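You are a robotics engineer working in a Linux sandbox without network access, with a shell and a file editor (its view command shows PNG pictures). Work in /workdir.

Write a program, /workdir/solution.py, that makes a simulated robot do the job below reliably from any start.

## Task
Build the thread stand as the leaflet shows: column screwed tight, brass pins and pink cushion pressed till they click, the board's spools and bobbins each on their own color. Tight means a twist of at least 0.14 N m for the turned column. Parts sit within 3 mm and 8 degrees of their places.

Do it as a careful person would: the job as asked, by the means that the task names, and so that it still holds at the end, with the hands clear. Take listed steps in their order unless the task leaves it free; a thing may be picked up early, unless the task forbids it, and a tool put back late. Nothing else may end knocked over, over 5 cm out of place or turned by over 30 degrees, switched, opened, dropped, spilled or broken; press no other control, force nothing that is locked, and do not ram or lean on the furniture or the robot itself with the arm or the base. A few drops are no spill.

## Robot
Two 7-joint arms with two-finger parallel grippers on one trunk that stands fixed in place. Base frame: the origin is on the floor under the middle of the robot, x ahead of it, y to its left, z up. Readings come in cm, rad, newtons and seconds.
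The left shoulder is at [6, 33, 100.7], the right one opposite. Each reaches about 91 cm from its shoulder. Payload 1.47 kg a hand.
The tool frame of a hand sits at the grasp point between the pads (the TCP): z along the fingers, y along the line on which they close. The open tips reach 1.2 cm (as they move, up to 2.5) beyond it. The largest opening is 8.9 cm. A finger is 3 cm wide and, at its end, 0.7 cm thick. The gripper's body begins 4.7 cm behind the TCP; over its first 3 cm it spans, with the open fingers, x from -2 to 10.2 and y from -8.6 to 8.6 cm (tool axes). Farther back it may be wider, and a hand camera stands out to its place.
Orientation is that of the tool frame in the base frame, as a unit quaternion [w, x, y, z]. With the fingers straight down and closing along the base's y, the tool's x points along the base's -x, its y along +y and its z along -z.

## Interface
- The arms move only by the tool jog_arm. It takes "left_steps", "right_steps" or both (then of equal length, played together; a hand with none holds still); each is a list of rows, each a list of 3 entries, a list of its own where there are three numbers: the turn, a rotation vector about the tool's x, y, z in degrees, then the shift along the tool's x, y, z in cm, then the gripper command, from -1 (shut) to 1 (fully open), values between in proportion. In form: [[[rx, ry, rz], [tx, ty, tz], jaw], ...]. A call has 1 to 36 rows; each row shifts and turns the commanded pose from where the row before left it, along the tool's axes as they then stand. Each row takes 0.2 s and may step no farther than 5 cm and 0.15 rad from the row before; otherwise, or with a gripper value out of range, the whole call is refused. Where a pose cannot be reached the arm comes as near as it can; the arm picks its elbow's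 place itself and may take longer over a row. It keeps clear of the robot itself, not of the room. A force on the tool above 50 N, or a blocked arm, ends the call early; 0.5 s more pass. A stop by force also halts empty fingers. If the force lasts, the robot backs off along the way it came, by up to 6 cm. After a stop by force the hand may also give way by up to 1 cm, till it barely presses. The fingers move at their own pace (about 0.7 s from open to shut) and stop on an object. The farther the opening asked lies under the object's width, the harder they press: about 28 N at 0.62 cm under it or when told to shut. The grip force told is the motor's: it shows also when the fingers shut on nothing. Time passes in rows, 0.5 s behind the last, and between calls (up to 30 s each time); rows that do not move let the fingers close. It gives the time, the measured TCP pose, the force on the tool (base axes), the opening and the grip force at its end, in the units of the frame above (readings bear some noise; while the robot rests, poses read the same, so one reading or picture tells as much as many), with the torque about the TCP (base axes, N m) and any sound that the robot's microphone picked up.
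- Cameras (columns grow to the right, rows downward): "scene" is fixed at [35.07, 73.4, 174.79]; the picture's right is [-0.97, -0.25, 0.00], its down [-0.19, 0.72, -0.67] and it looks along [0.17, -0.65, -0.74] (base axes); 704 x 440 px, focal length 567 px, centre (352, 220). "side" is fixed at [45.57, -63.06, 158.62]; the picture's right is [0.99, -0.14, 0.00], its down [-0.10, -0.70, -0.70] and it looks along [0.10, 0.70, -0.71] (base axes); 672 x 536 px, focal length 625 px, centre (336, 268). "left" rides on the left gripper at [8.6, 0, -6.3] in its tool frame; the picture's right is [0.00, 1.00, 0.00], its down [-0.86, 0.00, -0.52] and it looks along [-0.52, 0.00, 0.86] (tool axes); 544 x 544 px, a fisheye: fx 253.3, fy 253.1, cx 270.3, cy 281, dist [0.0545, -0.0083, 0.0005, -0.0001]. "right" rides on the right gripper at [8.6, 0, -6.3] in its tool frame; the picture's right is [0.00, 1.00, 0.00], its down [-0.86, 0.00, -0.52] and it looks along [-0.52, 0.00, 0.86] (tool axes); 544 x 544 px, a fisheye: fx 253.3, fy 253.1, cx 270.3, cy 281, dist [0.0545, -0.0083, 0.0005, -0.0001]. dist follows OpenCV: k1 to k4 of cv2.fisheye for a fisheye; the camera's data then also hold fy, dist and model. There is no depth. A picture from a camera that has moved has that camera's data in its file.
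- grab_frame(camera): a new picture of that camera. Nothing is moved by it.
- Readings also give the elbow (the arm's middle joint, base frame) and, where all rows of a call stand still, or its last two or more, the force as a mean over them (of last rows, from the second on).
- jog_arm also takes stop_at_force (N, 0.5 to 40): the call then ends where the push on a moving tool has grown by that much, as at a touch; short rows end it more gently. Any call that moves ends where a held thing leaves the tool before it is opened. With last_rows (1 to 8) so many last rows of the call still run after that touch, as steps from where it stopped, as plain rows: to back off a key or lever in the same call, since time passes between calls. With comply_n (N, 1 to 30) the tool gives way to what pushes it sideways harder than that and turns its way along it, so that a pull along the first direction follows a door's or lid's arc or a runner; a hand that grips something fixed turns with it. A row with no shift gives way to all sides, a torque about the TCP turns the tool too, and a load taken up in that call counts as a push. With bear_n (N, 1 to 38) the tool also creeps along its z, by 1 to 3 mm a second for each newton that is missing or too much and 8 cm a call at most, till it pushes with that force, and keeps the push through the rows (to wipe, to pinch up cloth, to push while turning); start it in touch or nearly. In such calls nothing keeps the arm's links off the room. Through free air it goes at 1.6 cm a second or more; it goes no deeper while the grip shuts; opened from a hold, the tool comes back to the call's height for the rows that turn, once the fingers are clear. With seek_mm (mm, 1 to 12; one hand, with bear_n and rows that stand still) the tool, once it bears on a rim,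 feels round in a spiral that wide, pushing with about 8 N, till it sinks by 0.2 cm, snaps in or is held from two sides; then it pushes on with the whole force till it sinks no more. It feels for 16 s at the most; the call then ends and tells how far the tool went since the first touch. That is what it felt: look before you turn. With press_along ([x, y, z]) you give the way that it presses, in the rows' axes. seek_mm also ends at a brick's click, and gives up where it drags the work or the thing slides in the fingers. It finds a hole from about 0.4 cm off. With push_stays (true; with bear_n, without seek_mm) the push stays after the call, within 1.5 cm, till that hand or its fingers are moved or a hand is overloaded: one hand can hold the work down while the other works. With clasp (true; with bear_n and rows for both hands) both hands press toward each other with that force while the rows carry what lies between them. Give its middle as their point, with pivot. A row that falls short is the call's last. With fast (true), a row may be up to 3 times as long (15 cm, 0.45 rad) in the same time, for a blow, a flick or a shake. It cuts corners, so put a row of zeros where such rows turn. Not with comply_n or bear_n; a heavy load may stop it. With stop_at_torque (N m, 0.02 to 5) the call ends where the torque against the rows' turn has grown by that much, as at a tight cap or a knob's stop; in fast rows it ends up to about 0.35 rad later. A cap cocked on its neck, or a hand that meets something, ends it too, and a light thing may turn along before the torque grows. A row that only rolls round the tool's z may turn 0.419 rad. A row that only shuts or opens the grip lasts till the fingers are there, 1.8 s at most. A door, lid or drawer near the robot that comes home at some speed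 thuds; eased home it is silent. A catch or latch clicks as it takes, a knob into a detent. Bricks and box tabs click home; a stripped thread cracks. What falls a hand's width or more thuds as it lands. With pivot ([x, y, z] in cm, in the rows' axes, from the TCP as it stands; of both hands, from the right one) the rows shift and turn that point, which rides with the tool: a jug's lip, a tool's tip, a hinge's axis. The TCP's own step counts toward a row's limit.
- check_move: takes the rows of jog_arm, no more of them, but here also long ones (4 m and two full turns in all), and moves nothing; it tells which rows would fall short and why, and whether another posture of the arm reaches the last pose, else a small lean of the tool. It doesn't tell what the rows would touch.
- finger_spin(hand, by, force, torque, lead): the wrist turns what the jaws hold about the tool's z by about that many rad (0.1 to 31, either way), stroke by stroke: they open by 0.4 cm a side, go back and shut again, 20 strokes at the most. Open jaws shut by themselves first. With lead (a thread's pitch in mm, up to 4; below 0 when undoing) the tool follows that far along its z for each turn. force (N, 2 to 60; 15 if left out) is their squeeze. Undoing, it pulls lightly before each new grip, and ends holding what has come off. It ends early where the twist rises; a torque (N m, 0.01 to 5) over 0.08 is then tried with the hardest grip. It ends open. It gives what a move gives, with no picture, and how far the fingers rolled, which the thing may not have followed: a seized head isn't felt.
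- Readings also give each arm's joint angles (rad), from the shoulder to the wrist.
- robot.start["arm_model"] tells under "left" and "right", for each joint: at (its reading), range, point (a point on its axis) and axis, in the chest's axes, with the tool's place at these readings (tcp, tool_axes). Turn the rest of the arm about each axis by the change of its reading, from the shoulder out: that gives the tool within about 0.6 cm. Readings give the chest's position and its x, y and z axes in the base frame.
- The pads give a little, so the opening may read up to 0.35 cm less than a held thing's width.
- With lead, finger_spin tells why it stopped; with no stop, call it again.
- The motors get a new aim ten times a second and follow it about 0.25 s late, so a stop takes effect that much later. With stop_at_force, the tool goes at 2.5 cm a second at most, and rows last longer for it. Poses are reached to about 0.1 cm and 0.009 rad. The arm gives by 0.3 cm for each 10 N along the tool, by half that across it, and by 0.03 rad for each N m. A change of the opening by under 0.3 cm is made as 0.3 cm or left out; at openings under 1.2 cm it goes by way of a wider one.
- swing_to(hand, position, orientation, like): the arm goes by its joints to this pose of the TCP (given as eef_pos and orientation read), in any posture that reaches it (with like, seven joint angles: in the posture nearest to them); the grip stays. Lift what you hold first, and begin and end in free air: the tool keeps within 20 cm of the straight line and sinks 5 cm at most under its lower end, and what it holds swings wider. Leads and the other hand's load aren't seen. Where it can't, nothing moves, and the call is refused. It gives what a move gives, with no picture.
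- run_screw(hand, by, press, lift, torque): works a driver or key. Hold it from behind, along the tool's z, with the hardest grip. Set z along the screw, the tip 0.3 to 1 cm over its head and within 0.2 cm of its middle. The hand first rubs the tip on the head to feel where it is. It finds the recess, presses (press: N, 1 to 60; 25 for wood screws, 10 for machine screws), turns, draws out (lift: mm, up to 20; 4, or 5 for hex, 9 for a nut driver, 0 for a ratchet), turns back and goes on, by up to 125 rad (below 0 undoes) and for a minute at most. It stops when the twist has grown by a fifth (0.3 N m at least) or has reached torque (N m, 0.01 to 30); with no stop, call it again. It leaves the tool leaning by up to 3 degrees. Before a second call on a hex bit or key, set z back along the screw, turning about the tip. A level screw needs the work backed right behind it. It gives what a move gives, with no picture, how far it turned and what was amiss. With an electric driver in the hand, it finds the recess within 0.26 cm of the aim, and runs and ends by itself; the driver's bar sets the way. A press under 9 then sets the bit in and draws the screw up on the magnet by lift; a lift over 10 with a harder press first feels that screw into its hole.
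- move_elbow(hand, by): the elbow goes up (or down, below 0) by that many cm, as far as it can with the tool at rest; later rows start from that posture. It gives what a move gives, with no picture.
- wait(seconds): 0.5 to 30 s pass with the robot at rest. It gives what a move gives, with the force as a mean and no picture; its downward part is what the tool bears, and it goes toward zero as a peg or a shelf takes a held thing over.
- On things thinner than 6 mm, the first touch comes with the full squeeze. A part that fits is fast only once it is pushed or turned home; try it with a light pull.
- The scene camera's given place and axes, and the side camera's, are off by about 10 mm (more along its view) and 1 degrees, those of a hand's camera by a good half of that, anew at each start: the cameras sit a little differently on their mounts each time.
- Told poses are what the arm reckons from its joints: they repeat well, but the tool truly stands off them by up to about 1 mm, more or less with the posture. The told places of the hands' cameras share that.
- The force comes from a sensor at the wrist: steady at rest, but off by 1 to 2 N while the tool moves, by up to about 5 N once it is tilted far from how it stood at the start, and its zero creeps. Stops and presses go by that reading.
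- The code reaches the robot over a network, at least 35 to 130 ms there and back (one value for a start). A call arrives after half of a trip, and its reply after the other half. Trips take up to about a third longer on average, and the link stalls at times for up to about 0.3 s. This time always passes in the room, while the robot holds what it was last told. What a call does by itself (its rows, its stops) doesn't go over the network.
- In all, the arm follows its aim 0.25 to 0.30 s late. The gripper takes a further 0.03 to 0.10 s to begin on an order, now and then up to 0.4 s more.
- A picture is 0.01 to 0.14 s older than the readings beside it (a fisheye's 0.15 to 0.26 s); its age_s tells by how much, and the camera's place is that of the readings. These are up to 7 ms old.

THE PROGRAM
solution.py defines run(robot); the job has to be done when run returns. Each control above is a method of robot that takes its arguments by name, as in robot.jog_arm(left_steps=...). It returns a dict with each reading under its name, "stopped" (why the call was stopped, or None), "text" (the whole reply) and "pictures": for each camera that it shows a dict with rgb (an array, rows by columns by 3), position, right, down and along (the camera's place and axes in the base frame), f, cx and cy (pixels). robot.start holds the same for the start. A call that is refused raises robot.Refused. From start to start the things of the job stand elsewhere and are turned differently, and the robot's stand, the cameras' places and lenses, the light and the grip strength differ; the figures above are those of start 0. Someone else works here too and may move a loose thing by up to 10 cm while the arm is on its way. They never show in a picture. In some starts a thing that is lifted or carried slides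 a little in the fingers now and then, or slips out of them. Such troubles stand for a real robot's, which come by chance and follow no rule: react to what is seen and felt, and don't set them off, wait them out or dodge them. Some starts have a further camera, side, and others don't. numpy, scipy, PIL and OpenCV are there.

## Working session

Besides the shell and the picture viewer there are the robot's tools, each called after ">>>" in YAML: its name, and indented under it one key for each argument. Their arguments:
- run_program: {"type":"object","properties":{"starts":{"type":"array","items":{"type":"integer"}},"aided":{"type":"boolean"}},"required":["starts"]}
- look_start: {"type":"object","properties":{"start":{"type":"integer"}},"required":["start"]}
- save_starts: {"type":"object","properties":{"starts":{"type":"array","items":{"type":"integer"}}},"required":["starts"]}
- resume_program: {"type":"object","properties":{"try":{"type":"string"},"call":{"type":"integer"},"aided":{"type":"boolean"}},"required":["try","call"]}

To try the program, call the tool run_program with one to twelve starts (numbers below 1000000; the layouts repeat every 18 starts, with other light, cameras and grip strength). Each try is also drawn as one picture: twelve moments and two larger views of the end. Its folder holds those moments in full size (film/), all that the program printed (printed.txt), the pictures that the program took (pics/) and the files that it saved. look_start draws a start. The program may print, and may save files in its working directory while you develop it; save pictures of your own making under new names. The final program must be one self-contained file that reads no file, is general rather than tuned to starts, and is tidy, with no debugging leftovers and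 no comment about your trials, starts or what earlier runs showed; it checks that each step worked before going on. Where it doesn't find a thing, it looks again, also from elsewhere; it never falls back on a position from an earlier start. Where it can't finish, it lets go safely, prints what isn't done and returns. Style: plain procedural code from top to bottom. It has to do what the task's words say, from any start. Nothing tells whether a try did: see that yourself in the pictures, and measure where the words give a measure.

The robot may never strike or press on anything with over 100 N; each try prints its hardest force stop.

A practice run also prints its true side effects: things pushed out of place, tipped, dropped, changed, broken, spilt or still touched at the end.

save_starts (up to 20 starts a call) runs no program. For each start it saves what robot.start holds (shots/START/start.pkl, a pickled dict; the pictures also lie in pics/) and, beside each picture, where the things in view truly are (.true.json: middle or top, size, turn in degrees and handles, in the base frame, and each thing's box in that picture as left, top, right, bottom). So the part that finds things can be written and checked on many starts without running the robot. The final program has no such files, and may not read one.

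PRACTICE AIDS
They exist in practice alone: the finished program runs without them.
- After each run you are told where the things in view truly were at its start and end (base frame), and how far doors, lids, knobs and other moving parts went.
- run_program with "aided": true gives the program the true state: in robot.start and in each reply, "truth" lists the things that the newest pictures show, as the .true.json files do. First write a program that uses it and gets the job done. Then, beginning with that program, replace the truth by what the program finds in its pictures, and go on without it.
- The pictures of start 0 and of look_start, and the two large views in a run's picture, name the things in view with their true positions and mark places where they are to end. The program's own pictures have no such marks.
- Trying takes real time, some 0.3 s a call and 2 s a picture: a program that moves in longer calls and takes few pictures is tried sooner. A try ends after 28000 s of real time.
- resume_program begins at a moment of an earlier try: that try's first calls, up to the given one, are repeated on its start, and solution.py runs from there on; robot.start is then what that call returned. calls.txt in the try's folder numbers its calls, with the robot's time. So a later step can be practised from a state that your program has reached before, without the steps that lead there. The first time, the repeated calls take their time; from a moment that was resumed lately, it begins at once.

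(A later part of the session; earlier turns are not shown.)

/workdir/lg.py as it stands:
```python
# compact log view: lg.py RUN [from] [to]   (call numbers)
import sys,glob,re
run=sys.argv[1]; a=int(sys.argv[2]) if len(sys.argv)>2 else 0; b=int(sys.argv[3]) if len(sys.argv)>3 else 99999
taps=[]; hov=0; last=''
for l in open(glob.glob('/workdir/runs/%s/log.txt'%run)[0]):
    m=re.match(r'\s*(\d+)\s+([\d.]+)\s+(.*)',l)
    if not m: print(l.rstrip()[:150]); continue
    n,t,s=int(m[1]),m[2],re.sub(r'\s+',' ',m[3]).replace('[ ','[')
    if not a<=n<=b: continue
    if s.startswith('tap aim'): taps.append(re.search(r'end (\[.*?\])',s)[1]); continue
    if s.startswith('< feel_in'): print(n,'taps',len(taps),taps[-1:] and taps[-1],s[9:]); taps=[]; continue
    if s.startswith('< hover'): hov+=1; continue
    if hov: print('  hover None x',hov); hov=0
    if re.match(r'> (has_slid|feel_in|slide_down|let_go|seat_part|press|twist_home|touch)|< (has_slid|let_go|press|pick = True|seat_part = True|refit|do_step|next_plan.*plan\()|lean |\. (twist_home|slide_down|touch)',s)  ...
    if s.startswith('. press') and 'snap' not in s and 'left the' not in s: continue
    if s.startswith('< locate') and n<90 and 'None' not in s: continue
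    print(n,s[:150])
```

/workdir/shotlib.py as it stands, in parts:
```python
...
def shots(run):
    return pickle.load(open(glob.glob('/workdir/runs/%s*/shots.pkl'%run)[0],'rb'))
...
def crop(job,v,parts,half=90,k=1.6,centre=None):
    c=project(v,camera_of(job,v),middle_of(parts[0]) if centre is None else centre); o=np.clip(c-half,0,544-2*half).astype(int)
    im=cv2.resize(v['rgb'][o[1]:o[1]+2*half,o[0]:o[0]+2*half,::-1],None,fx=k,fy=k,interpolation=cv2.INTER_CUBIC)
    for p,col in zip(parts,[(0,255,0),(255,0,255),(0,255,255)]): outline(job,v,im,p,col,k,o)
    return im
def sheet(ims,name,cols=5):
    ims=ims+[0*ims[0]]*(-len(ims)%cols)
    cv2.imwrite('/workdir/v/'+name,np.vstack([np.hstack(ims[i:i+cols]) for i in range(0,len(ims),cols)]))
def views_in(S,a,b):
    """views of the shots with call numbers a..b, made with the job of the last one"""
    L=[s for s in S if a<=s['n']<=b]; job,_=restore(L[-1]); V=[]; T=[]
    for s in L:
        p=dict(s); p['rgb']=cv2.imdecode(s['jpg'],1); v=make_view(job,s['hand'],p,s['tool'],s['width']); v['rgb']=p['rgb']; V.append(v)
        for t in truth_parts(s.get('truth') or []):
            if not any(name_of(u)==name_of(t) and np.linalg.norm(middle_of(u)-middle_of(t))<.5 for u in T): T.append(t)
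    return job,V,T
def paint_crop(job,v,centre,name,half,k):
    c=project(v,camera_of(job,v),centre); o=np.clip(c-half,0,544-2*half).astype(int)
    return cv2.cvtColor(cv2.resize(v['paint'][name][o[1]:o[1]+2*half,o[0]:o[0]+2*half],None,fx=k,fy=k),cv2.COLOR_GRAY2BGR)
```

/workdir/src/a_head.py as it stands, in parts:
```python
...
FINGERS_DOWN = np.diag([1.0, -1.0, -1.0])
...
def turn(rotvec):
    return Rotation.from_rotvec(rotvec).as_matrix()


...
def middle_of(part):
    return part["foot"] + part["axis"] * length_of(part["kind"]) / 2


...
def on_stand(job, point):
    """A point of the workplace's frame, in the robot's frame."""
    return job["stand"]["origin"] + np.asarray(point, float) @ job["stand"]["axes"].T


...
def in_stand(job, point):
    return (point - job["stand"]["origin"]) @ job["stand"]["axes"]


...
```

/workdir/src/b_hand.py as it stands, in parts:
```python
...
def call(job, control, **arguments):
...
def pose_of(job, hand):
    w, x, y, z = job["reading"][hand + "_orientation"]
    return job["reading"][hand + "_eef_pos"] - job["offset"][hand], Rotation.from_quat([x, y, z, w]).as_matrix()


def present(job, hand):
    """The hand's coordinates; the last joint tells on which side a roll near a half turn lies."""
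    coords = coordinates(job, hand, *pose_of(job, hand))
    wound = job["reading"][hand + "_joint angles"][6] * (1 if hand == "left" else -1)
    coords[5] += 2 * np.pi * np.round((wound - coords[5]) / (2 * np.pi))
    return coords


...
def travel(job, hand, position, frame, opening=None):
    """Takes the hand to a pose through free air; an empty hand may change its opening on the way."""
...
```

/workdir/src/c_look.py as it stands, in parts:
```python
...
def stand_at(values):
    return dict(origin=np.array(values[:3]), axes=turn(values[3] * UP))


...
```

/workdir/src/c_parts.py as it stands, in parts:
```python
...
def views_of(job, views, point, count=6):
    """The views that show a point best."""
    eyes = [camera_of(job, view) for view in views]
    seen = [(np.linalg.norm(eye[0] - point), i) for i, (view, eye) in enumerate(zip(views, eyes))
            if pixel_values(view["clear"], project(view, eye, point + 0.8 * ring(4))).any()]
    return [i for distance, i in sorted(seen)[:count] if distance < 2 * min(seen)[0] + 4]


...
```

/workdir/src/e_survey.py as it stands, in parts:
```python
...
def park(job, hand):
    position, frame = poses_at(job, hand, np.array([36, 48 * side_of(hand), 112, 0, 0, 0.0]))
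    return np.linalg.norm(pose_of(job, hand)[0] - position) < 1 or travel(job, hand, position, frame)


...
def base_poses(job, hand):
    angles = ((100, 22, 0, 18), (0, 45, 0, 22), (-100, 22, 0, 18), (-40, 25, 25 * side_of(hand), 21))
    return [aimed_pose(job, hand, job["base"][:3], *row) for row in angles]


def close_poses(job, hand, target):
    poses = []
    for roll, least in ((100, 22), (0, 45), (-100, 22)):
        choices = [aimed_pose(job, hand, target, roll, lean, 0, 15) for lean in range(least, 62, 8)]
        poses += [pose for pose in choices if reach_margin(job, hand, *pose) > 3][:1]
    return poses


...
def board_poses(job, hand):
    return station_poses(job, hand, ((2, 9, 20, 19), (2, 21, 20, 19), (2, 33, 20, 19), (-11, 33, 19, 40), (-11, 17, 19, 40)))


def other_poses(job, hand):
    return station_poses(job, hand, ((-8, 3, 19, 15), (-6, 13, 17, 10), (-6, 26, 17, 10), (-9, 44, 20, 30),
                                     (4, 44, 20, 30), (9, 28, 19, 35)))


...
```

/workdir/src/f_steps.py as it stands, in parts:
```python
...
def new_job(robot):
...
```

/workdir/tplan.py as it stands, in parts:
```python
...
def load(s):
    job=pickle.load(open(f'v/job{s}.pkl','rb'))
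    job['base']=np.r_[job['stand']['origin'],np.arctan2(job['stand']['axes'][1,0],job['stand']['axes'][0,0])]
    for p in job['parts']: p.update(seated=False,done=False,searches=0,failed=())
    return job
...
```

```bash
cd /workdir && python -c "
import pickle,numpy as np
np.set_printoptions(precision=3,suppress=True,linewidth=200)
s=pickle.load(open('shots/0/start.pkl','rb'))
print(s.keys())
for h in ('left','right'):
    m=s['arm_model'][h]
    for k,v in m.items(): print(h,k,np.array(v))
"
```

```text
dict_keys(['stopped', 'text', 'time', 'left_eef_pos', 'left_orientation', 'left_force', 'left_wrist_torque', 'left_width', 'left_gripper_force', 'left_joint angles', 'left_elbow', 'right_eef_pos', 'right_orientation', 'right_force', 'right_wrist_torque', 'right_width', 'right_gripper_force', 'right_joint angles', 'right_elbow', 'chest position', 'chest axes', 'pictures', 'arm_model'])
left at [-0.693 -0.248 -0.015  1.864 -0.004  1.526  2.434]
left range [[-3.054  3.054]
 [-2.025  2.059]
 [-3.054  3.054]
 [-0.052  3.159]
 [-3.054  3.054]
 [-1.658  3.107]
 [-3.054  3.054]]
left point [[ 6.   33.    0.  ]
 [ 6.   33.    0.  ]
 [ 0.46 28.4  28.4 ]
 [ 4.33 31.71 29.69]
 [30.58 54.19 35.89]
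 [30.58 54.19 35.89]
 [36.36 59.13 26.19]]
left axis [[ 0.     0.    -1.   ]
 [-0.638  0.77   0.   ]
 [ 0.189  0.157 -0.969]
 [-0.65   0.76  -0.004]
 [-0.759 -0.649  0.045]
 [-0.65   0.76   0.   ]
 [ 0.    -0.     1.   ]]
left slides [False False False False False False False]
left tcp [36.36 59.13 11.21]
left tool_axes [[-1.     0.001  0.   ]
 [ 0.001  1.     0.   ]
 [-0.     0.    -1.   ]]
right at [ 1.225 -0.445 -0.483  1.795 -0.205  1.743 -2.394]
right range [[-3.054  3.054]
 [-2.025  2.059]
 [-3.054  3.054]
 [-0.052  3.159]
 [-3.054  3.054]
 [-1.658  3.107]
 [-3.054  3.054]]
right point [[  6.   -33.     0.  ]
 [  6.   -33.     0.  ]
 [  1.73 -44.88  26.44]
 [  5.44 -41.76  28.44]
 [ 30.3  -20.84  41.78]
 [ 30.3  -20.84  41.78]
 [ 35.87 -15.68  32.07]]
right axis [[ 0.     0.     1.   ]
 [-0.941  0.339  0.   ]
 [-0.146 -0.405  0.902]
 [-0.692  0.694  0.2  ]
 [ 0.722  0.67   0.171]
 [-0.68   0.733 -0.001]
 [ 0.    -0.001 -1.   ]]
right slides [False False False False False False False]
right tcp [ 35.87 -15.69  17.09]
right tool_axes [[-1.    -0.    -0.   ]
 [-0.     1.    -0.001]
 [ 0.    -0.001 -1.   ]]
```

```bash
cd /workdir && cat build.py && cat > src/x_probe.py <<'EOF'

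np.set_printoptions(precision=2, suppress=True, linewidth=200)
def run(robot):
    job=new_job(robot); job['base']=np.array([59.04,-1.03,88.9,0]); job['stand']=stand_at(job['base'])
    out=open('probe.txt','w')
    def P(*a): print(*a,file=out,flush=True)
    hand='right'
    def show(tag):
        c=present(job,hand); P(tag,'at',c[:3],np.degrees(c[3:]).round(),'J',np.array(job['reading'][hand+'_joint angles']),'elbow',np.array(job['reading'][hand+'_elbow']))
    def go(tag,poses):
        for p,f in poses:
            ok=travel(job,hand,p,f,8.88); show(tag+' '+str(ok))
    show('start'); park(job,'left'); park(job,hand); show('park')
    go('over',[(np.array([48,-8,110.0]), turn([0, -0.6, 0]) @ FINGERS_DOWN)])
    go('base',base_poses(job,hand)); go('board',board_poses(job,hand)); park(job,hand); show('park')
    for y in (-12.5,-17.3,-26.97,-22.2):
        go('close%.0f'%y,close_poses(job,hand,on_stand(job,(-5.8,y,1.8))))
    park(job,hand); show('park')
    go('base',base_poses(job,hand)); park(job,hand); show('park')
    p,f=pose_of(job,hand); q=Rotation.from_matrix(f).as_quat()
    try:
        r=call(job,'swing_to',hand=hand,position=list(p),orientation=[q[3],*q[:3]],like=[-0.45,-0.3,0,1.8,0,1.6,0]); P(r['text'][:600]); show('swung')
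    except robot.Refused as e: P('refused',e)
    go('base',base_poses(job,hand)); go('board',board_poses(job,hand)); go('other',other_poses(job,hand)); park(job,hand); show('park')
    hand='left'; park(job,hand); show('park')
    go('base',base_poses(job,hand)); go('board',board_poses(job,hand)); go('other',other_poses(job,hand)); park(job,hand); show('park')
    for y in (12.5,17.3,26.97,22.2):
        go('close%.0f'%y,close_poses(job,hand,on_stand(job,(-5.8,y,-1))))
    park(job,hand); show('park')
EOF
python build.py a_head b_hand c_look c_parts d_plan e_survey f_steps x_probe
```

```text
import sys
# usage: build.py file1 file2 ... (names in src/, concatenated into solution.py)
open('solution.py','w').write(''.join(open('src/'+f+'.py').read() for f in sys.argv[1:]).rstrip()+'\n')
```

>>> run_program:
  starts: [0]

```text
start 0: the program ran to its end; ended at 293 s after 173 calls; force stops 0; side effects: none; picture: runs/021_start0/film.png
truly, at the start (base frame, cm): green wooden spool middle [65.0, 20.0, 88.9], turned -103.0 degrees; green plastic bobbin middle [72.3, 27.8, 86.6], turned -14.0 degrees; red wooden spool middle [56.4, 36.1, 87.5], turned 177.0 degrees; red plastic bobbin middle [57.2, -15.4, 87.5], turned -61.0 degrees; blue wooden spool middle [53.8, 24.4, 88.9], turned 176.0 degrees; blue plastic bobbin middle [59.3, 10.4, 87.5], turned 39.0 degrees; yellow wooden spool middle [53.6, 16.7, 88.9], turned 145.0 degrees; yellow plastic bobbin middle [73.0, 22.3, 86.9], turned -90.0 degrees; cushion collar middle [62.0, -28.2, 87.7], turned 138.0 degrees; turned column middle [48.5, -11.1, 88.0], turned -43.0 degrees; brass pin middle [53.2, -13.5, 90.7], turned -90.0 degrees; brass pin middle [53.2, -18.3, 90.7], turned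 -90.0 degrees; brass pin middle [53.2, -23.1, 90.7], turned -90.0 degrees; brass pin middle [53.2, -27.9, 90.7], turned -90.0 degrees; pink cushion top middle [70.1, -28.1, 88.9], turned -10.0 degrees; thread stand base middle [59.0, -1.0, 88.5], turned -90.0 degrees
truly, at the end (base frame, cm): green wooden spool middle [65.0, 20.0, 88.9], turned -103.0 degrees; green plastic bobbin middle [72.3, 27.8, 86.6], turned -14.0 degrees; red wooden spool middle [56.4, 36.1, 87.5], turned 177.0 degrees; red plastic bobbin middle [57.2, -15.4, 87.5], turned -61.0 degrees; blue wooden spool middle [53.8, 24.4, 88.9], turned 176.0 degrees; blue plastic bobbin middle [59.3, 10.4, 87.5], turned 39.0 degrees; yellow wooden spool middle [53.6, 16.7, 88.9], turned 145.0 degrees; yellow plastic bobbin middle [73.0, 22.3, 86.9], turned -90.0 degrees; cushion collar middle [62.0, -28.2, 87.7], turned 138.0 degrees; turned column middle [48.5, -11.1, 88.0], turned -43.0 degrees; brass pin middle [53.2, -13.5, 90.7], turned -90.0 degrees; brass pin middle [53.2, -18.3, 90.7], turned -90.0 degrees; brass pin middle [53.2, -23.1, 90.7], turned -90.0 degrees; brass pin middle [53.2, -27.9, 90.7], turned -90.0 degrees; pink cushion top middle [70.1, -28.1, 88.9], turned -10.0 degrees
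```

```bash
cd /workdir && cat runs/021_start0/probe.txt | sed 's/  */ /g' | cut -c1-200
```

```text
start at [ 35.88 -15.69 117.8 ] [ -0. -0. 150.] J [ 1.23 -0.45 -0.48 1.8 -0.21 1.74 -2.4 ] elbow [ 5.52 -41.81 129.1 ]
park at [ 35.95 -47.97 111.97] [ 0. -0. -0.] J [ 0.08 -0.52 -0.39 2.04 -0.19 1.58 0.2 ] elbow [ -4. -35.8 128.59]
over True at [ 47.94 -7.98 109.86] [ 0. -34. -30.] J [ 0.3 -0.34 0.31 2.2 -0.33 0.8 0.79] elbow [ 0.59 -32.99 130.04]
base True at [57.6 -5.7 99.17] [ 11. -19. 103.] J [ 0.4 0.11 0.08 1.97 0.01 0.68 -1.8 ] elbow [ 13.59 -29.29 129.19]
base True at [49.01 -7.11 97.92] [ 23. -39. 0.] J [ 0.45 -0.21 0.17 2.62 0.39 -0.06 -0.32] elbow [ 4.58 -32.7 130.38]
base True at [54.34 -0.19 99.18] [ 11. -19. -103.] J [-0.03 0.14 0.66 1.97 -0.17 0.68 1.92] elbow [ 14.3 -30.01 129.1 ]
base True at [49.5 1.12 98.79] [ -8. -34. -47.] J [ 0.14 0.1 0.71 2.02 -0.81 0.9 1.47] elbow [ 12.4 -28.61 129.4 ]
board True at [ 54.94 -9.98 100.15] [ 0. -19. -25.] J [-0.07 0.02 0.56 2.02 -0.22 0.82 0.62] elbow [ 11.1 -30.51 129.91]
board True at [ 54.98 -22.03 100.21] [ 0. -19. -13.] J [-0.16 -0.14 0.39 2.19 -0.03 0.76 0.26] elbow [ 6.87 -31.08 130.39]
board True at [ 54.88 -34.04 100.06] [ 0. -19. 1.] J [-0.23 -0.19 0.2 2.25 0.07 0.73 -0.07] elbow [ 5.9 -31.9 130.4]
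board True at [ 45.54 -34.07 97.59] [ -0. -40. 2.] J [-0.09 -0.65 0.1 2.9 0.25 0.2 -0.21] elbow [ -7.5 -31.3 127.2]
board True at [ 45.5 -18.02 97.49] [ 0. -40. -20.] J [-0.21 -0.63 0.72 2.78 0.28 0.24 0.28] elbow [ -7.11 -26.6 126.7 ]
park at [ 35.89 -47.97 112.06] [0. 0. 0.] J [-0.47 -0.47 0. 2.04 0. 1.57 -0. ] elbow [ -1.49 -29.19 129.21]
close-12 True at [ 52.7 -18.18 98.43] [ 8. -21. 104.] J [ 0.27 -0.19 0.02 2.33 0.06 0.61 -1.87] elbow [ 5.6 -32.99 130.51]
close-12 True at [ 45.37 -16.9 93.5 ] [ 17. -41. 0.] J [ 0.62 -0.35 -0.03 2.88 0.74 -0.21 -0.6 ] elbow [ 1.9 -36.09 130.01]
close-12 True at [ 49.51 -10.63 98.39] [ 8. -21. -105.] J [-0.73 -0.47 1.13 2.3 0.62 0.73 1.4 ] elbow [ 0.81 -22. 127.9 ]
close-17 True at [ 52.27 -22.85 98.34] [ 7. -21. 105.] J [-0.14 -0.25 0.33 2.37 0.21 0.64 -1.99] elbow [ 3.82 -31.01 130.28]
close-17 True at [ 45.08 -20.9 93.45] [ 13. -43. -0.] J [ 0.76 -0.38 -0.15 2.83 1.26 -0.28 -1.05] elbow [ 2.2 -37.7 129.81]
close-17 True at [ 49.82 -15.14 98.35] [ 6. -21. -105.] J [ 0.41 0.18 0.01 1.75 3.07 -0.83 -1.24] elbow [ 15.39 -28.82 128.59]
close-27 False at [ 49.82 -15.14 98.35] [ 6. -21. -105.] J [ 0.41 0.18 0.01 1.75 3.07 -0.83 -1.24] elbow [ 15.39 -28.82 128.59]
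close-27 True at [ 44.71 -28.93 93.48] [ 5. -44. -0.] J [ 0.2 -0.38 0.11 2.62 2.46 -0.17 -2.3 ] elbow [ 0.11 -33.61 129.91]
close-27 True at [ 50.49 -24.18 98.35] [ 2. -22. -105.] J [ 0.23 0.11 -0. 1.84 3.07 -0.81 -1.23] elbow [ 14.1 -31.11 129.3 ]
close-22 False at [ 50.49 -24.18 98.35] [ 2. -22. -105.] J [ 0.23 0.11 -0. 1.84 3.07 -0.81 -1.23] elbow [ 14.1 -31.11 129.3 ]
close-22 True at [ 44.79 -24.98 93.5 ] [ 10. -44. -0.] J [-1.6 0.68 2.25 2.79 1.44 -0.75 -1.4 ] elbow [ 9.71 -48.98 125.61]
close-22 True at [ 50.14 -19.76 98.37] [ 4. -22. -105.] J [-0.79 0.44 1.48 1.87 2.4 -0.97 -0.65] elbow [ 18.88 -38.59 127.02]
park at [ 36.07 -48.04 112. ] [ 0. 0. -0.] J [-1.66 0.48 1.74 1.57 2.67 -1.66 -2.61] elbow [ 10. -46.2 127.11]
base False at [ 36.07 -48.04 112. ] [ 0. 0. -0.] J [-1.66 0.48 1.74 1.57 2.67 -1.66 -2.61] elbow [ 10. -46.2 127.11]
base True at [48.89 -7.12 97.75] [ 23. -39. 0.] J [-1.34 0.13 2.09 2.18 2.37 -0.32 -2.34] elbow [ 10.71 -33. 130.12]
base True at [54.4 -0.15 99.21] [ 11. -19. -103.] J [ 0.21 0.73 0.84 1.1 2.46 -1.16 -0.95] elbow [ 26.9 -24.51 120.09]
base True at [49.46 1.1 98.79] [ -9. -34. -47.] J [ 0.46 0.67 0.8 1.39 2.01 -1.32 -1.52] elbow [ 23.31 -20.31 121.3 ]
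park at [ 36.07 -48.1 111.73] [ 0. -0. 0.] J [ 1.45 -0.24 -1.66 1.55 2.91 -1.56 -2.89] elbow [ 10.31 -40.89 129.08]
time: 134.4
left_eef_pos: [36.04, 47.98, 111.9]
left_orientation: [-0.001, 0.973, 0.23, 0.001]
left_force: [0.1, 0.1, 0.0]
left_wrist_torque: [-0.01, 0.02, 0.01]
left_width: 8.88
left_gripper_force: 0.0
left_joint angles: [-0.201, -0.475, -0.188, 2.046, -0.087, 1.562, 0.096]
left_elbow: [-2.82, 32.21, 129.11]
right_eef_pos: [36.04, -48.12, 111.71]
right_orientation: [-0.004, 0.973, -0.23, 0.001]
right_force: [0.2, -0.1, -0.1]
right_wrist_torque: [0.01, 0.03, -0.01]
right_width: 8.88
right_gripper_force: 0.0
right_joint angles: [-0.475, -0.463, 0.002, 2.051, 0.009, 1.552, -0.009]
right_elbow: [
swung at [ 36.04 -48.12 111.71] [ 0. -0. 0.] J [-0.47 -0.46 0. 2.05 0.01 1.55 -0.01] elbow [ -1.41 -29.19 129.31]
base True at [57.54 -5.51 99.01] [ 11. -19. 103.] J [ 0.23 0.12 0.26 1.97 -0.02 0.68 -1.78] elbow [ 14.01 -29.7 129.2 ]
base True at [48.91 -7.19 97.82] [ 23. -38. 0.] J [ 0.38 -0.21 0.26 2.6 0.57 -0.04 -0.47] elbow [ 4.29 -32.19 130.39]
base True at [54.4 -0.19 99.21] [ 12. -19. -103.] J [-0.2 0.16 0.84 1.97 -0.23 0.68 1.96] elbow [ 14.81 -30.8 129.1 ]
base True at [49.49 1.19 98.86] [ -9. -34. -47.] J [-0.06 0.14 0.94 2.01 -0.86 0.94 1.51] elbow [ 13.29 -29.19 129.3 ]
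board True at [ 54.94 -10.06 100.09] [ 0. -19. -25.] J [-0.31 0.01 0.8 2.03 -0.22 0.81 0.62] elbow [ 11. -30.74 129.9 ]
board True at [ 55. -21.98 100.19] [ 0. -19. -12.] J [-0.38 -0.16 0.6 2.19 0.03 0.77 0.21] elbow [ 6.82 -30.08 130.27]
board True at [ 54.87 -34.02 100.16] [ -0. -19. 1.] J [-0.44 -0.2 0.4 2.25 0.13 0.74 -0.11] elbow [ 5.8 -30.71 130.41]
board True at [ 45.51 -34.06 97.57] [ 0. -40. 1.] J [-0.2 -0.66 0.27 2.88 0.53 0.24 -0.41] elbow [ -7.3 -28.79 127.01]
board True at [ 45.45 -17.94 97.57] [ 0. -40. -21.] J [-0.29 -0.67 0.82 2.76 0.49 0.28 0.13] elbow [ -7.71 -24.91 125.81]
other True at [44.53 -4.02 99.57] [ -0. -15. -37.] J [-0.64 -0.42 1.22 2.15 0.31 0.94 0.44] elbow [ 0.62 -22.79 128.09]
other True at [ 45.64 -14.08 98.2 ] [ 0. -10. -26.] J [-0.57 -0.41 0.95 2.27 0.33 0.97 0.2 ] elbow [ 0.88 -24.61 128.81]
other True at [ 45.74 -27.04 98.23] [ -0. -10. -8.] J [-0.58 -0.48 0.67 2.4 0.34 0.97 -0.12] elbow [ -0.41 -24.9 128.58]
other True at [ 45.74 -45.01 99.2 ] [ -0. -30. 17.] J [-0.57 -0.53 0.22 2.62 0.5 0.6 -0.71] elbow [ -2.02 -26.51 128.58]
other True at [ 58.68 -45.14 99.17] [ 0. -30. 13.] J [-0.59 -0.08 0.34 2.25 0.34 0.47 -0.5 ] elbow [ 9.08 -33. 130.29]
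other True at [ 64.66 -28.99 97.77] [ 0. -35. -4.] J [-0.42 0.07 0.48 2.19 -0.23 0.28 0.25] elbow [ 13.21 -33.5 129.61]
park at [ 35.96 -47.88 112.13] [ 0. 0. -0.] J [-0.69 -0.47 0.17 2.04 0.07 1.57 -0.08] elbow [ -0.21 -26.81 129.1 ]
park at [ 36.04 47.98 111.9 ] [ 0. -0. 0.] J [-0.2 -0.47 -0.19 2.05 -0.09 1.56 0.1 ] elbow [ -2.82 32.21 129.11]
base True at [54.29 -1.8 99.23] [-12. -18. 103.] J [ 0.09 0.17 0.56 1.92 -0.18 0.7 1.93] elbow [ 15.11 29.3 128.81]
base True at [49.08 5.38 97.86] [-24. -38. -0.] J [ 0.45 -0.18 0.19 2.59 0.37 -0.06 -0.3 ] elbow [ 5.39 32.21 130.4 ]
base True at [57.8 3.47 99.21] [ -12. -18. -103.] J [ 0.4 0.15 0.12 1.92 0.01 0.69 -1.81] elbow [ 14.6 28.71 128.89]
base True at [50.61 -0.48 99.96] [ 8. -34. -36.] J [ 0.67 0.07 0.13 2.02 -0.73 0.85 -0.03] elbow [ 11.09 28.01 129.59]
board True at [ 55.03 7.93 100.19] [ -0. -19. 27.] J [ 0.52 0.05 0.01 1.98 -0.22 0.83 0.65] elbow [ 11.71 29.71 129.71]
board True at [ 54.92 19.98 100.14] [ -0. -19. 15.] J [ 0.4 -0.12 -0.11 2.18 -0.15 0.77 0.39] elbow [ 7.81 32.8 130.39]
board True at [ 55.02 31.93 100.27] [ 0. -19. 1.] J [ 0.3 -0.18 -0.26 2.24 -0.09 0.75 0.09] elbow [ 5.98 34.41 130.41]
board True at [45.43 31.99 97.47] [ 0. -40. 1.] J [ 0.11 -0.65 -0.14 2.9 -0.33 0.2 0.27] elbow [ -7.6 35.2 127.11]
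board True at [45.56 15.92 97.58] [ -0. -40. 24.] J [ 0.01 -0.52 0.46 2.74 -0.33 0.26 0.79] elbow [ -4.5 30.8 128.41]
other True at [44.33 2. 99.56] [ 0. -15. 39.] J [ 0.16 -0.1 0.57 2.11 -0.15 0.92 0.81] elbow [ 7.1 29.91 130.3 ]
other True at [45.66 11.99 98.25] [ 0. -10. 28.] J [ 0.09 -0.2 0.41 2.24 -0.01 0.94 0.5 ] elbow [ 4.71 31.01 130.4 ]
other True at [45.74 24.95 98.22] [ 0. -10. 11.] J [ 0.02 -0.35 0.18 2.39 0.04 0.93 0.17] elbow [ 0.6 32.09 129.98]
other True at [45.61 42.97 99.08] [ -0. -30. -14.] J [-0.07 -0.57 -0.23 2.68 0.05 0.51 -0.33] elbow [ -5.5 33.4 128.21]
other True at [58.82 42.99 99.2 ] [ 0. -30. -10.] J [ 0.05 -0.09 -0.25 2.27 0.18 0.45 -0.34] elbow [ 8.41 34.21 130.31]
other True at [64.55 27.03 97.74] [ -0. -35. 6.] J [ 0.18 0.07 -0.08 2.2 -0.2 0.27 0.28] elbow [ 13.1 32.08 129.6 ]
park at [ 36.06 47.97 112.17] [0. 0. 0.] J [-0.06 -0.48 -0.29 2.03 -0.14 1.58 0.15] elbow [ -3.19 33.9 128.99]
close12 True at [49.5 8.74 95.67] [ -9. -20. 105.] J [-0.02 -0.14 0.53 2.34 0.07 0.54 1.78] elbow [ 6.4 30.4 130.29]
close12 True at [45.38 15. 90.63] [-19. -41. 0.] J [ 0.27 -0.21 0.12 2.92 -0.13 -0.36 0.11] elbow [ 4.81 32.69 130.41]
close12 True at [52.8 16.09 95.55] [ -9. -20. -104.] J [ 1.25 -0.19 -0.9 2.34 -0.23 0.55 -1.66] elbow [ 9.1 36.61 130.1 ]
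close17 True at [49.73 13.28 95.67] [ -7. -21. 105.] J [ 0.71 -0.19 -0.28 2.41 -0.17 0.53 1.96] elbow [ 6.48 34.5 130.4 ]
close17 True at [45.18 19.19 90.69] [-15. -42. -0.] J [-0.5 -0.31 0.58 2.9 -0.86 -0.43 0.73] elbow [ 3.09 28.11 129.91]
close17 True at [52.36 20.78 95.49] [ -7. -21. -105.] J [-2.11 -0.34 2.12 1.81 -2.62 -0.83 0.85] elbow [ 16.22 24.7 127.39]
close27 False at [52.36 20.78 95.49] [ -7. -21. -105.] J [-2.11 -0.34 2.12 1.81 -2.62 -0.83 0.85] elbow [ 16.22 24.7 127.39]
close27 True at [44.79 27.18 90.72] [ -7. -44. -0.] J [-0.65 -0.39 0.48 2.95 -1.01 -0.45 0.84] elbow [ 1.93 26.79 129.5 ]
close27 True at [51.48 30.29 95.61] [ -3. -22. -105.] J [ 0.09 0.13 -0.07 1.89 -3.06 -0.74 1.22] elbow [ 15. 32.59 129.1 ]
close22 False at [51.48 30.29 95.61] [ -3. -22. -105.] J [ 0.09 0.13 -0.07 1.89 -3.06 -0.74 1.22] elbow [ 15. 32.59 129.1 ]
close22 True at [44.99 23.22 90.68] [-11. -44. 0.] J [ 0.5 -0.3 -0.42 2.62 -2.53 -0.03 2.34] elbow [ 3.41 36.8 130.11]
close22 True at [51.92 25.62 95.55] [ -5. -21. -105.] J [ 0.14 0.17 -0.01 1.84 -3.08 -0.76 1.24] elbow [ 16.1 31.6 128.71]
park at [ 36.02 48.03 112.02] [-0. 0. -0.] J [ 0.45 0.09 -1. 1.54 -3.06 -1.55 3.05] elbow [ 12.99 34.6 129.6 ]
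```

```bash
cd /workdir && python lg.py 020_start11 0 2000 | cut -c1-150 | head -75
```

```text
23 < touch = [2]
24 bearings left [64.02 8.99 88.91 -0.01] [-0.45 -0.24 0.8 -0.01 -0.01 0.02] [0. 0. 0.]
56 bearings right [64.02 8.99 88.91 -0.01] [0.03 -0.07 -0.25 0. -0. -0. ] [0.01 0.03 0. ]
71 > look_closer [18] yellow spool [13.95 28.45 -0.45] [0.33 0.01 0.94] m0.28 c0.93
82 < look_closer = None
82 > look_closer [21] red spool [0.38 23.6 0. ] [0. -0. 1.] m0.37 c0.66
91 < locate [24] red spool [0.38 23.6 0. ] [0. -0. 1.] m0.37 c0.66 = red spool [0.33 23.62 0. ] [0. -0. 1.] m0.48 c0.76
91 < look_closer = None
91 > look_closer [24] pin [-5.74 -12.57 1.8 ] [-0. -0. 1.] m0.45 c0.19
102 < locate [27] pin [-5.74 -12.57 1.8 ] [-0. -0. 1.] m0.45 c0.19 = pin [-5.74 -12.54 1.8 ] [-0. -0. 1.] m0.49 c0.32
102 < look_closer = None
102 > pick plan(left column 3.6 w2.55+1.3 slant 59 lean 38 roll -87 final)
108 seen_again column [-11.48 -11.07 -1.08] [-0.6 -0.79 -0.15] -> [-0.02 0.02 0. ] m0.42 c0.66 true-est [0.04 0.08 -0.03] tilt 99
116 hold [-5.53 0. 5. ] [0.87 -0. -0.5 ] true-est [0.05 -0.01 -0.01] tilt 0
118 taps 1 [-0.03 0.14 0.61]  = True
120 < slide_down = 0.37
124 on seat column 1 True true-est [-0.02 0.01 0.29] tilt 0
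124 < seat_part = None
124 > screw_tight column [0. 0. 5.4] [0. 0. 1.]
127 seen_again column [0. 0. 5.4] [0. 0. 1.] -> [-0.04 0.01 -0. ] m0.62 c0.26 true-est [0.02 -0. -0.01] tilt 0
157 . screw_tight [64. 9.13 96.82] F [-0.5 0.9 -0.5] T [-0.07 -0.05 -0.17] w 2.51 17.8 the torque grew by the amount asked; the commanded pose is n
171 < twist_home = 0.22
184 < screw_tight = True
184 > pick plan(left pin 6.8 w0.50+1.3 slant 0 lean 0 roll 4 final)
188 seen_again pin [-5.74 -12.54 1.8 ] [-0. -0. 1.] -> [-0.03 0.08 0. ] m0.45 c0.40 true-est [0.03 -0.06 -0.01] tilt 0
195 longer -0.01971332117017255
199 taps 3 [-0.09 0.05 0.89]  = True
205 . press [68.12 13.03 94.88] F [-0.5 0.3 8.3] T [-0.11 -0.17 0. ] w 0.47 26.2 snap 
210 < seat_part = None
210 > pick plan(left pin 6.7 w0.50+1.3 slant 14 lean 15 roll 0 final)
213 seen_again pin [-5.62 -26.98 1.8 ] [0. 0. 1.] -> [0.1 -0.01 -0. ] m0.48 c0.31 true-est [-0.13 0.06 -0.01] tilt 0
221 longer -0.04003083461799406
227 taps 4 [0.08 -0.06 0.83]  = True
233 . press [67.94 4.94 94.66] F [-0.6 0.2 8.3] T [-0.01 -0.05 0.02] w 0.47 25.9 snap 
238 < seat_part = None
238 > pick plan(left pin 6.7 w0.50+1.3 slant 14 lean 14 roll -3 final)
241 seen_again pin [-5.63 -22.2 1.8 ] [0. -0. 1.] -> [0.11 0. -0. ] m0.45 c0.23 true-est [-0.15 0.06 -0.01] tilt 0
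249 longer 0.049207798240857414
251 taps 2 [0.06 -0.05 0.84]  = True
256 . press [59.95 13.22 94.75] F [-0.1 0. 7.6] T [-0.09 0. 0. ] w 0.47 26.1 snap 
262 < seat_part = None
262 > pick plan(right pin 6.7 w0.50+1.3 slant 14 lean 15 roll 4 final)
268 seen_again pin [-5.72 -17.39 1.8 ] [-0. 0. 1.] -> [-0.08 -0.04 0. ] m0.64 c0.24 true-est [0.1 0.1 -0.01] tilt 0
275 longer -0.0101118245289058
279 taps 3 [-0.06 -0.05 0.87]  = True
285 . press [59.59 4.84 94.7 ] F [-0.1 -0.6 7.9] T [0.04 0. -0.01] w 0.47 26.0 snap 
291 < seat_part = None
291 > pick plan(left green spool 5.7 w3.15+1.3 slant -14 lean 15 roll 5 final)
296 seen_again green spool [-9.38 31.89 0. ] [0. -0. 1.] -> [-0.04 -0.03 -0. ] m0.69 c0.94 true-est [0.01 -0.02 -0.01] tilt 0
301 . travel [58.33 25.63 99.79] F [0.1 1.1 -0.2] T [-0.16 0. 0. ] w 0.0 19.9 the held thing left the tool; the commanded pose is now the 
301 < travel left [68.2 4.49 102.26] = False
  hover None x 1
301 < seat_part = None
301 > search 
303 . travel [59.98 18.02 100.17] F [-0.3 0.4 -0.7] T [-0.06 -0.09 -0.01] w 8.87 0.0 thud, thud 
316 on seat green spool 3 False true-est [-40.62 1.71 -88.91] tilt 0
316 < locate [5] green spool = None
357 on seat green spool 4 False true-est [-40.62 1.71 -88.91] tilt 0
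357 < locate [18] green spool = green spool [19.92 -27.29 0.07] [0.57 0.04 0.82] m0.21 c0.75
357 > look_closer [18] green spool [19.92 -27.29 0.07] [0.57 0.04 0.82] m0.21 c0.75
366 < locate [21] green spool [19.92 -27.29 0.07] [0.57 0.04 0.82] m0.21 c0.75 = None
366 < look_closer = None
366 < search = None
366 > pick plan(left yellow spool 6.4 w3.15+1.3 slant 29 lean 11 roll -1 final)
372 seen_again yellow spool [13.94 28.51 -0.58] [0.32 0.01 0.95] -> [-0.08 0.08 0. ] m0.46 c0.88 true-est [0.04 0.01 0.06] tilt 19
379 hold [-1.54 0. 3.83] [0.5 -0. -0.86] true-est [-0.03 0.02 0.03] tilt 0
381 taps 1 [0.08 -0.03 5.06]  = True
383 < slide_down = 0.24
387 on seat yellow spool 1 False true-est [0.07 -0.1 -0.01] tilt 0
396 on seat yellow spool 3 True true-est [0.07 -0.1 -0.01] tilt 0
396 < seat_part = None
396 > search 
490 < locate [30] green spool = None
490 < search = None
490 > pick plan(left blue spool 6.6 w3.15+1.3 slant 0 lean 0 roll -5 final)
```

```bash
cd /workdir && python lg.py 020_start10 0 2000 | cut -c1-130 | grep -v "^[0-9]* \(on seat.*True\|< seat_part\|< slide_down\|longer\)" | head -90; echo; python lg.py 020_start14 0 2000 | cut -c1-130 | grep  "taps\|False\|None x\|SLID\|RELAY\|search\|closer\|end;"
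```

```text
25 < touch = [2]
26 bearings left [64.02 9.04 88.85 -0.01] [0.04 0.42 -0.15 0. 0. 0.01] [0. 0. 0.]
58 bearings right [64.02 9.04 88.85 -0.01] [-0.74 -0.35 0.89 0. -0. -0.01] [0.01 -0.01 0. ]
73 > look_closer [18] green spool [7.44 35.51 -1.3 ] [0.16 -0.99 0. ] m0.41 c0.73
84 < look_closer = None
84 > look_closer [21] red bobbin [-9.87 20.29 -1.4 ] [0. -0. 1.] m0.42 c0.49
94 < locate [24] red bobbin [-9.87 20.29 -1.4 ] [0. -0. 1.] m0.42 c0.49 = red bobbin [-9.86 20.26 -1.4 ] [-0. 0. 1.] m0.59 c0.76
94 < look_closer = None
94 > look_closer [24] blue bobbin [-11.35 29.47 -1.9 ] [-1. -0.1 0. ] m0.36 c0.67
103 < locate [27] blue bobbin [-11.35 29.47 -1.9 ] [-1. -0.1 0. ] m0.36 c0.67 = blue bobbin [-11.32 29.25 -1.9 ] [-1. -0.1 0. ] m0
103 < look_closer = None
103 > look_closer [27] pin [-5.72 -12.6 1.8 ] [0. -0. 1.] m0.47 c0.18
114 < locate [30] pin [-5.72 -12.6 1.8 ] [0. -0. 1.] m0.47 c0.18 = pin [-5.74 -12.59 1.8 ] [0. -0. 1.] m0.46 c0.28
114 < look_closer = None
114 > look_closer [30] pin [-5.64 -22.16 1.8 ] [-0. 0. 1.] m0.43 c0.33
123 < locate [33] pin [-5.64 -22.16 1.8 ] [-0. 0. 1.] m0.43 c0.33 = pin [-5.64 -22.18 1.8 ] [0. -0. 1.] m0.47 c0.37
123 < look_closer = None
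123 > look_closer [33] pin [-5.7 -17.35 1.8 ] [-0. -0. 1.] m0.43 c0.22
132 < locate [36] pin [-5.7 -17.35 1.8 ] [-0. -0. 1.] m0.43 c0.22 = pin [-5.76 -17.37 1.8 ] [-0. 0. 1.] m0.43 c0.34
132 < look_closer = None
132 > look_closer [36] pin [-5.67 -26.98 1.8 ] [-0. -0. 1.] m0.39 c0.29
141 < locate [39] pin [-5.67 -26.98 1.8 ] [-0. -0. 1.] m0.39 c0.29 = pin [-5.63 -26.95 1.8 ] [-0. 0. 1.] m0.47 c0.36
141 < look_closer = None
141 > pick plan(left column 2.9 w2.92+0.8 slant -90 lean 1 roll 101 RELAY)
147 seen_again column [7.76 11.97 -0.66] [0.09 -1. -0.02] -> [-0.05 0.04 -0. ] m0.69 c1.00 true-est [0.11 -0.1 0.12] tilt 91
151 > set_down left [1]
154 . set_down [67.45 39.06 90.27] F [0.5 -0.5 0.5] T [0.08 0.01 0. ] w 3.01 27.0 the force on the tool changed by as much as was 
157 seen_again column [-1.5 30. -0.52] [-1. 0. 0.] m0.69 c1.00 -> [0.03 0.07 -0.01] m0.60 c0.97 true-est [-0.12 -0.12 -0.02] tilt 
157 < set_down = None
157 > pick plan(left column 3.6 w2.55+1.3 slant -59 lean 30 roll -6 final)
160 seen_again column [-1.47 30.07 -0.53] [-1. 0. -0.01] -> [0.01 -0.09 -0.01] m0.73 c0.99 true-est [-0.13 -0.03 -0.01] tilt 91
166 hold [4.65 -0. 4.5 ] [-0.87 -0. -0.5 ] true-est [-0.05 -0.19 0.21] tilt 1
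168 taps 1 [0. 0.05 0.58]  = True
174 > screw_tight column [0. 0. 5.4] [0. 0. 1.]
177 seen_again column [0. 0. 5.4] [0. 0. 1.] -> [-0.05 0.01 0. ] m0.61 c0.19 true-est [0.03 -0.05 0.05] tilt 0
209 . screw_tight [64. 8.98 96.79] F [0.4 -0.7 0.1] T [0.11 0.04 -0.09] w 2.56 15.9 the torque grew by the amount asked; the comma
219 < twist_home = 0.25
232 < screw_tight = True
232 > pick plan(left pin 6.8 w0.50+1.3 slant 0 lean 0 roll 4 final)
236 seen_again pin [-5.74 -12.59 1.8 ] [0. -0. 1.] -> [0.02 0.15 0. ] m0.53 c0.35 true-est [-0.03 -0.14 0.05] tilt 0
246 taps 2 [0.01 0.01 0.88]  = True
252 . press [68.29 13.07 94.75] F [0.3 0.8 7.7] T [0.13 0.02 -0.01] w 0.48 25.4 snap 
257 > pick plan(left pin 6.7 w0.50+1.3 slant 14 lean 15 roll 0 final)
260 seen_again pin [-5.63 -26.95 1.8 ] [-0. 0. 1.] -> [0.05 0.1 -0. ] m0.55 c0.21 true-est [-0.08 -0.13 0.05] tilt 0
270 taps 2 [0.02 -0.01 0.88]  = True
276 . press [67.86 5. 94.67] F [1.1 0.5 8.1] T [0.15 0.05 0. ] w 0.48 25.3 snap 
281 > pick plan(left pin 6.7 w0.50+1.3 slant 14 lean 14 roll -3 final)
284 seen_again pin [-5.64 -22.18 1.8 ] [0. -0. 1.] -> [0.14 -0. -0. ] m0.54 c0.28 true-est [-0.19 0. 0.05] tilt 0
298 taps 4 [0.07 -0.03 0.89]  = True
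304 . press [59.94 13.28 94.78] F [0.2 -1. 8.4] T [0.08 0.15 0. ] w 0.48 25.1 snap 
310 > pick plan(right pin 6.7 w0.50+1.3 slant 14 lean 15 roll 4 final)
316 seen_again pin [-5.76 -17.37 1.8 ] [-0. 0. 1.] -> [-0.07 -0.02 -0. ] m0.50 c0.23 true-est [0.11 0.01 0.05] tilt 0
333 taps 5 [-0.12 -0.09 0.84]  = True
339 . press [59.57 4.82 95.65] F [0.1 0.2 8.1] T [0.09 -0.18 0. ] w 0.48 25.1 snap 
345 > pick plan(left red spool 6.6 w3.15+1.3 slant 14 lean 15 roll 0 final)
350 seen_again red spool [11.92 25.12 -0. ] [-0. -0. 1.] -> [-0.03 0.16 0. ] m0.71 c0.48 true-est [0.05 -0.15 0.05] tilt 0
358 hold [-0.87 0. 3.91] [0.26 -0. -0.97] true-est [-0.04 -0.1 -0.01] tilt 0
360 taps 1 [-0.04 -0.05 5.11]  = True
366 > pick plan(left blue spool 6.6 w3.15+1.3 slant 0 lean 0 roll 0 final)
369 seen_again blue spool [6.72 24.61 -0. ] [-0. 0. 1.] -> [-0.01 0.15 0. ] m0.76 c0.99 true-est [0.03 -0.16 0.05] tilt 0
377 hold [-0.06 0. 4.18] [0.02 -0. -1. ] true-est [-0.04 -0.05 0.09] tilt 0
379 taps 1 [0.1 -0.01 5.14]  = True
385 > pick plan(left yellow spool 6.8 w3.15+1.3 slant 0 lean 0 roll 7 final)
388 seen_again yellow spool [1.4 16.32 0. ] [0. 0. 1.] -> [0.01 0.09 -0. ] m0.60 c0.97 true-est [-0.02 -0.14 0.05] tilt 0
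394 hold [0.04 -0. 4.14] [-0. 0. -1.] true-est [-0.18 -0.07 0.07] tilt 1
396 taps 1 [0.01 0.04 5.05]  = True
402 > pick plan(left green spool 3.3 w3.15+1.3 slant 59 lean 30 roll 87 final)
405 seen_again green spool [7.35 35.52 -1.3 ] [-0.16 0.99 -0. ] -> [-0.07 0.25 -0.01] m0.60 c0.89 true-est [0.1 -0.17 -0.04] tilt 
413 hold [-2.47 -0. 3.18] [0.88 0. -0.48] true-est [0.04 0.02 -0.14] tilt 2
415 taps 1 [-0.02 -0.04 5.1 ]  = True
425 > pick plan(left green bobbin 4.1 w2.00+1.3 slant 14 lean 15 roll 4 final)
428 seen_again green bobbin [6.74 18.39 -1.4 ] [-0. 0. 1.] -> [0.04 0.2 -0. ] m0.85 c1.00 true-est [0. -0.2 0.05] tilt 0
433 . pick [71.21 27.55 92.59] F [0.8 -0.5 0.5] T [0.08 0.11 0.01] w 0.0 21.7 the held thing left the tool; the commanded pose is 
433 < pick = False
433 > search 
448 < locate [5] green bobbin = green bobbin [6.76 18.47 -1.4 ] [-0. 0. 1.] m0.48 c0.71
448 < search = None
448 > pick plan(left green bobbin 4.1 w2.00+1.3 slant 14 lean 15 roll -10 final)
452 seen_again green bobbin [6.76 18.47 -1.4 ] [-0. 0. 1.] -> [0.02 0.09 -0. ] m0.83 c1.00 true-est [-0. -0.07 0.05] tilt 0
459 . travel [71.09 14.51 101.18] F [1.4 -0.1 0.3] T [0.04 0.2 -0.03] w 0.0 19.9 thud the held thing left the tool; the commanded 
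459 < travel left [68.24 4.66 100.85] = False
  hover None x 1
459 > search 
474 on seat green bobbin 3 False true-est [0.7 13.96 -5.95] tilt 0
474 < locate [5] green bobbin = green bobbin [4.51 9.81 -1.4 ] [-0. 0. 1.] m0.49 c0.67
474 < search = None
474 > pick plan(left green bobbin 4.1 w2.00+1.3 slant 14 lean 15 roll 57 final)
478 seen_again green bobbin [4.51 9.81 -1.4 ] [-0. 0. 1.] -> [0.08 0.06 -0. ] m0.73 c1.00 true-est [0.03 -0.09 0.05] tilt 0
485 hold [-1.05 -0. 2.88] [0.26 0. -0.97] true-est [-0.06 -0.02 0.12] tilt 0
487 taps 1 [-0.05 -0.02 1.3 ]  = True

71 > look_closer [18] yellow spool [-12.91 6.47 -1.3 ] [1. -0.02 0. ] m0.40 c0.97
82 < look_closer = None
82 > look_closer [21] green spool [1.15 34.98 -0.5 ] [0.05 0.31 0.95] m0.52 c0.78
91 < look_closer = None
91 > look_closer [24] pin [-5.73 -17.32 1.8 ] [0. -0. 1.] m0.47 c0.28
102 < look_closer = None
102 > look_closer [27] pin [-5.79 -12.55 1.8 ] [-0. -0. 1.] m0.48 c0.21
111 < look_closer = None
111 > look_closer [30] pin [-5.68 -26.9 1.8 ] [0. -0. 1.] m0.42 c0.24
120 < look_closer = None
120 > look_closer [33] pin [-5.73 -22.09 1.8 ] [0. 0. 1.] m0.43 c0.17
129 < look_closer = None
129 > pick plan(right column 3.1 w2.55+1.3 slant 90 lean 15 roll -28 RELAY)
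153 taps 1 [-0.07 0.03 0.6 ]  = True
283 taps 4 [-0.02 0.09 0.83]  = True
312 taps 2 [0.02 0.02 0.83]  = True
338 taps 2 [-0.02 0.01 0.85]  = True
364 taps 3 [0.01 0.1 0.9 ]  = True
  hover None x 2
385 < travel left [72.57 0.4 99.7 ] = False
385 < travel left [72.52 0.32 99.7 ] = False
385 < travel left [72.48 0.23 99.7 ] = False
  hover None x 1
  hover None x 2
398 < travel left [72.52 0.44 99.71] = False
403 taps 1 [-0.03 -0.01 5.16]  = True
422 taps 1 [-0.05 -0.1 5.16]  = True
441 taps 1 [0.1 -0.08 5.18]  = True
460 taps 1 [0.01 0.03 5.09]  = True
477 taps 1 [-0.01 0.07 1.39]  = True
486 < pick = False
486 > search 
501 < search = None
515 taps 1 [-0.06 0.02 1.37]  = True
532 taps 1 [-0.03 0.01 1.27]  = True
549 taps 1 [0.15 -0.08 1.23]  = True
568 taps 2 [-0.05 0.05 0.69]  = True
589 taps 1 [-0. 0.02 0.59]  = True
607 end; real 1648 s
```

```bash
cd /workdir && cat tpin.py; export OMP_NUM_THREADS=1; cat > t.py <<'EOF'
from shotlib import *
S=shots('020_start0')
job,V,T=views_in(S,639,730)
pins=[t for t in T if t['kind']=='pin']
for t in pins: print(in_stand(job,middle_of(t)),t['axis'])
print([ (p['id'],in_stand(job,middle_of(p)).round(1).tolist()) if 'foot' in p else (p['id'],None) for p in job['parts'] if p['kind']=='pin'])
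ims=[]
for t in [t for t in pins if abs(t['axis'][2])<.7]:
    idx=views_of(job,V,middle_of(t),5)
    ims+=[crop(job,V[i],[t][:0]+[t],70,2.0) for i in idx]
    ims+=[paint_crop(job,V[i],middle_of(t),'brass',70,2.0) for i in idx]
sheet(ims,'lying.png',5)
EOF
python t.py
```

```text
exec(open('shotlib.py').read())
cases=[('019_start0',757,814),('019_start14',622,677),('019_start16',473,528),('019_start16',443,457),('019_start11',3,71),('019_start0',3,73),('019_start14',3,71)]
for ci,(run,a,b) in enumerate(cases):
    if len(sys.argv)>1 and str(ci) not in sys.argv[1]: continue
    job,V,T=views_in(shots(run),a,b)
    pins=[p for p in job['parts'] if p['kind']=='pin' and not p['done']]
    for p in pins: p.pop('foot',None); p['seated']=False
    if b<80:
        for p in job['parts']:
            t=[t for t in T if name_of(t)==name_of(p)]
            if p['kind']!='pin' and t: p.update(foot=t[0]['foot'],axis=t[0]['axis'])
    print(run,a,len(V),'true',[in_stand(job,middle_of(t)) for t in T if t['kind']=='pin' and abs(t['foot'][2]-87.7)>.15])
    for p in pins+[dict(pins[0],id=99)]:
        t0=time.time(); q=locate(job,V,p)
        if q is None: print('   None'); continue
        t=min([t for t in T if t['kind']=='pin'],key=lambda t:np.linalg.norm(middle_of(t)-middle_of(q)))
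        print('  ',in_stand(job,middle_of(q)),q['axis'],'err',middle_of(t)-middle_of(q),'m%.2f c%.2f %.0fs'%(q['match'],q['cover'],time.time()-t0))
        if p['id']!=99: remember(job,q)
[ -5.82 -12.48   1.8 ] [-0. -0.  1.]
[  0.49 -19.47  -1.8 ] [-0.97 -0.22  0.  ]
[ -0.01 -20.97   1.8 ] [-0. -0.  1.]
[  3.18 -13.56  -1.8 ] [ 0.92 -0.39  0.  ]
[(11, [-5.8, -12.5, 1.8]), (12, None), (13, None), (14, [-0.2, -21.1, 1.8])]
```

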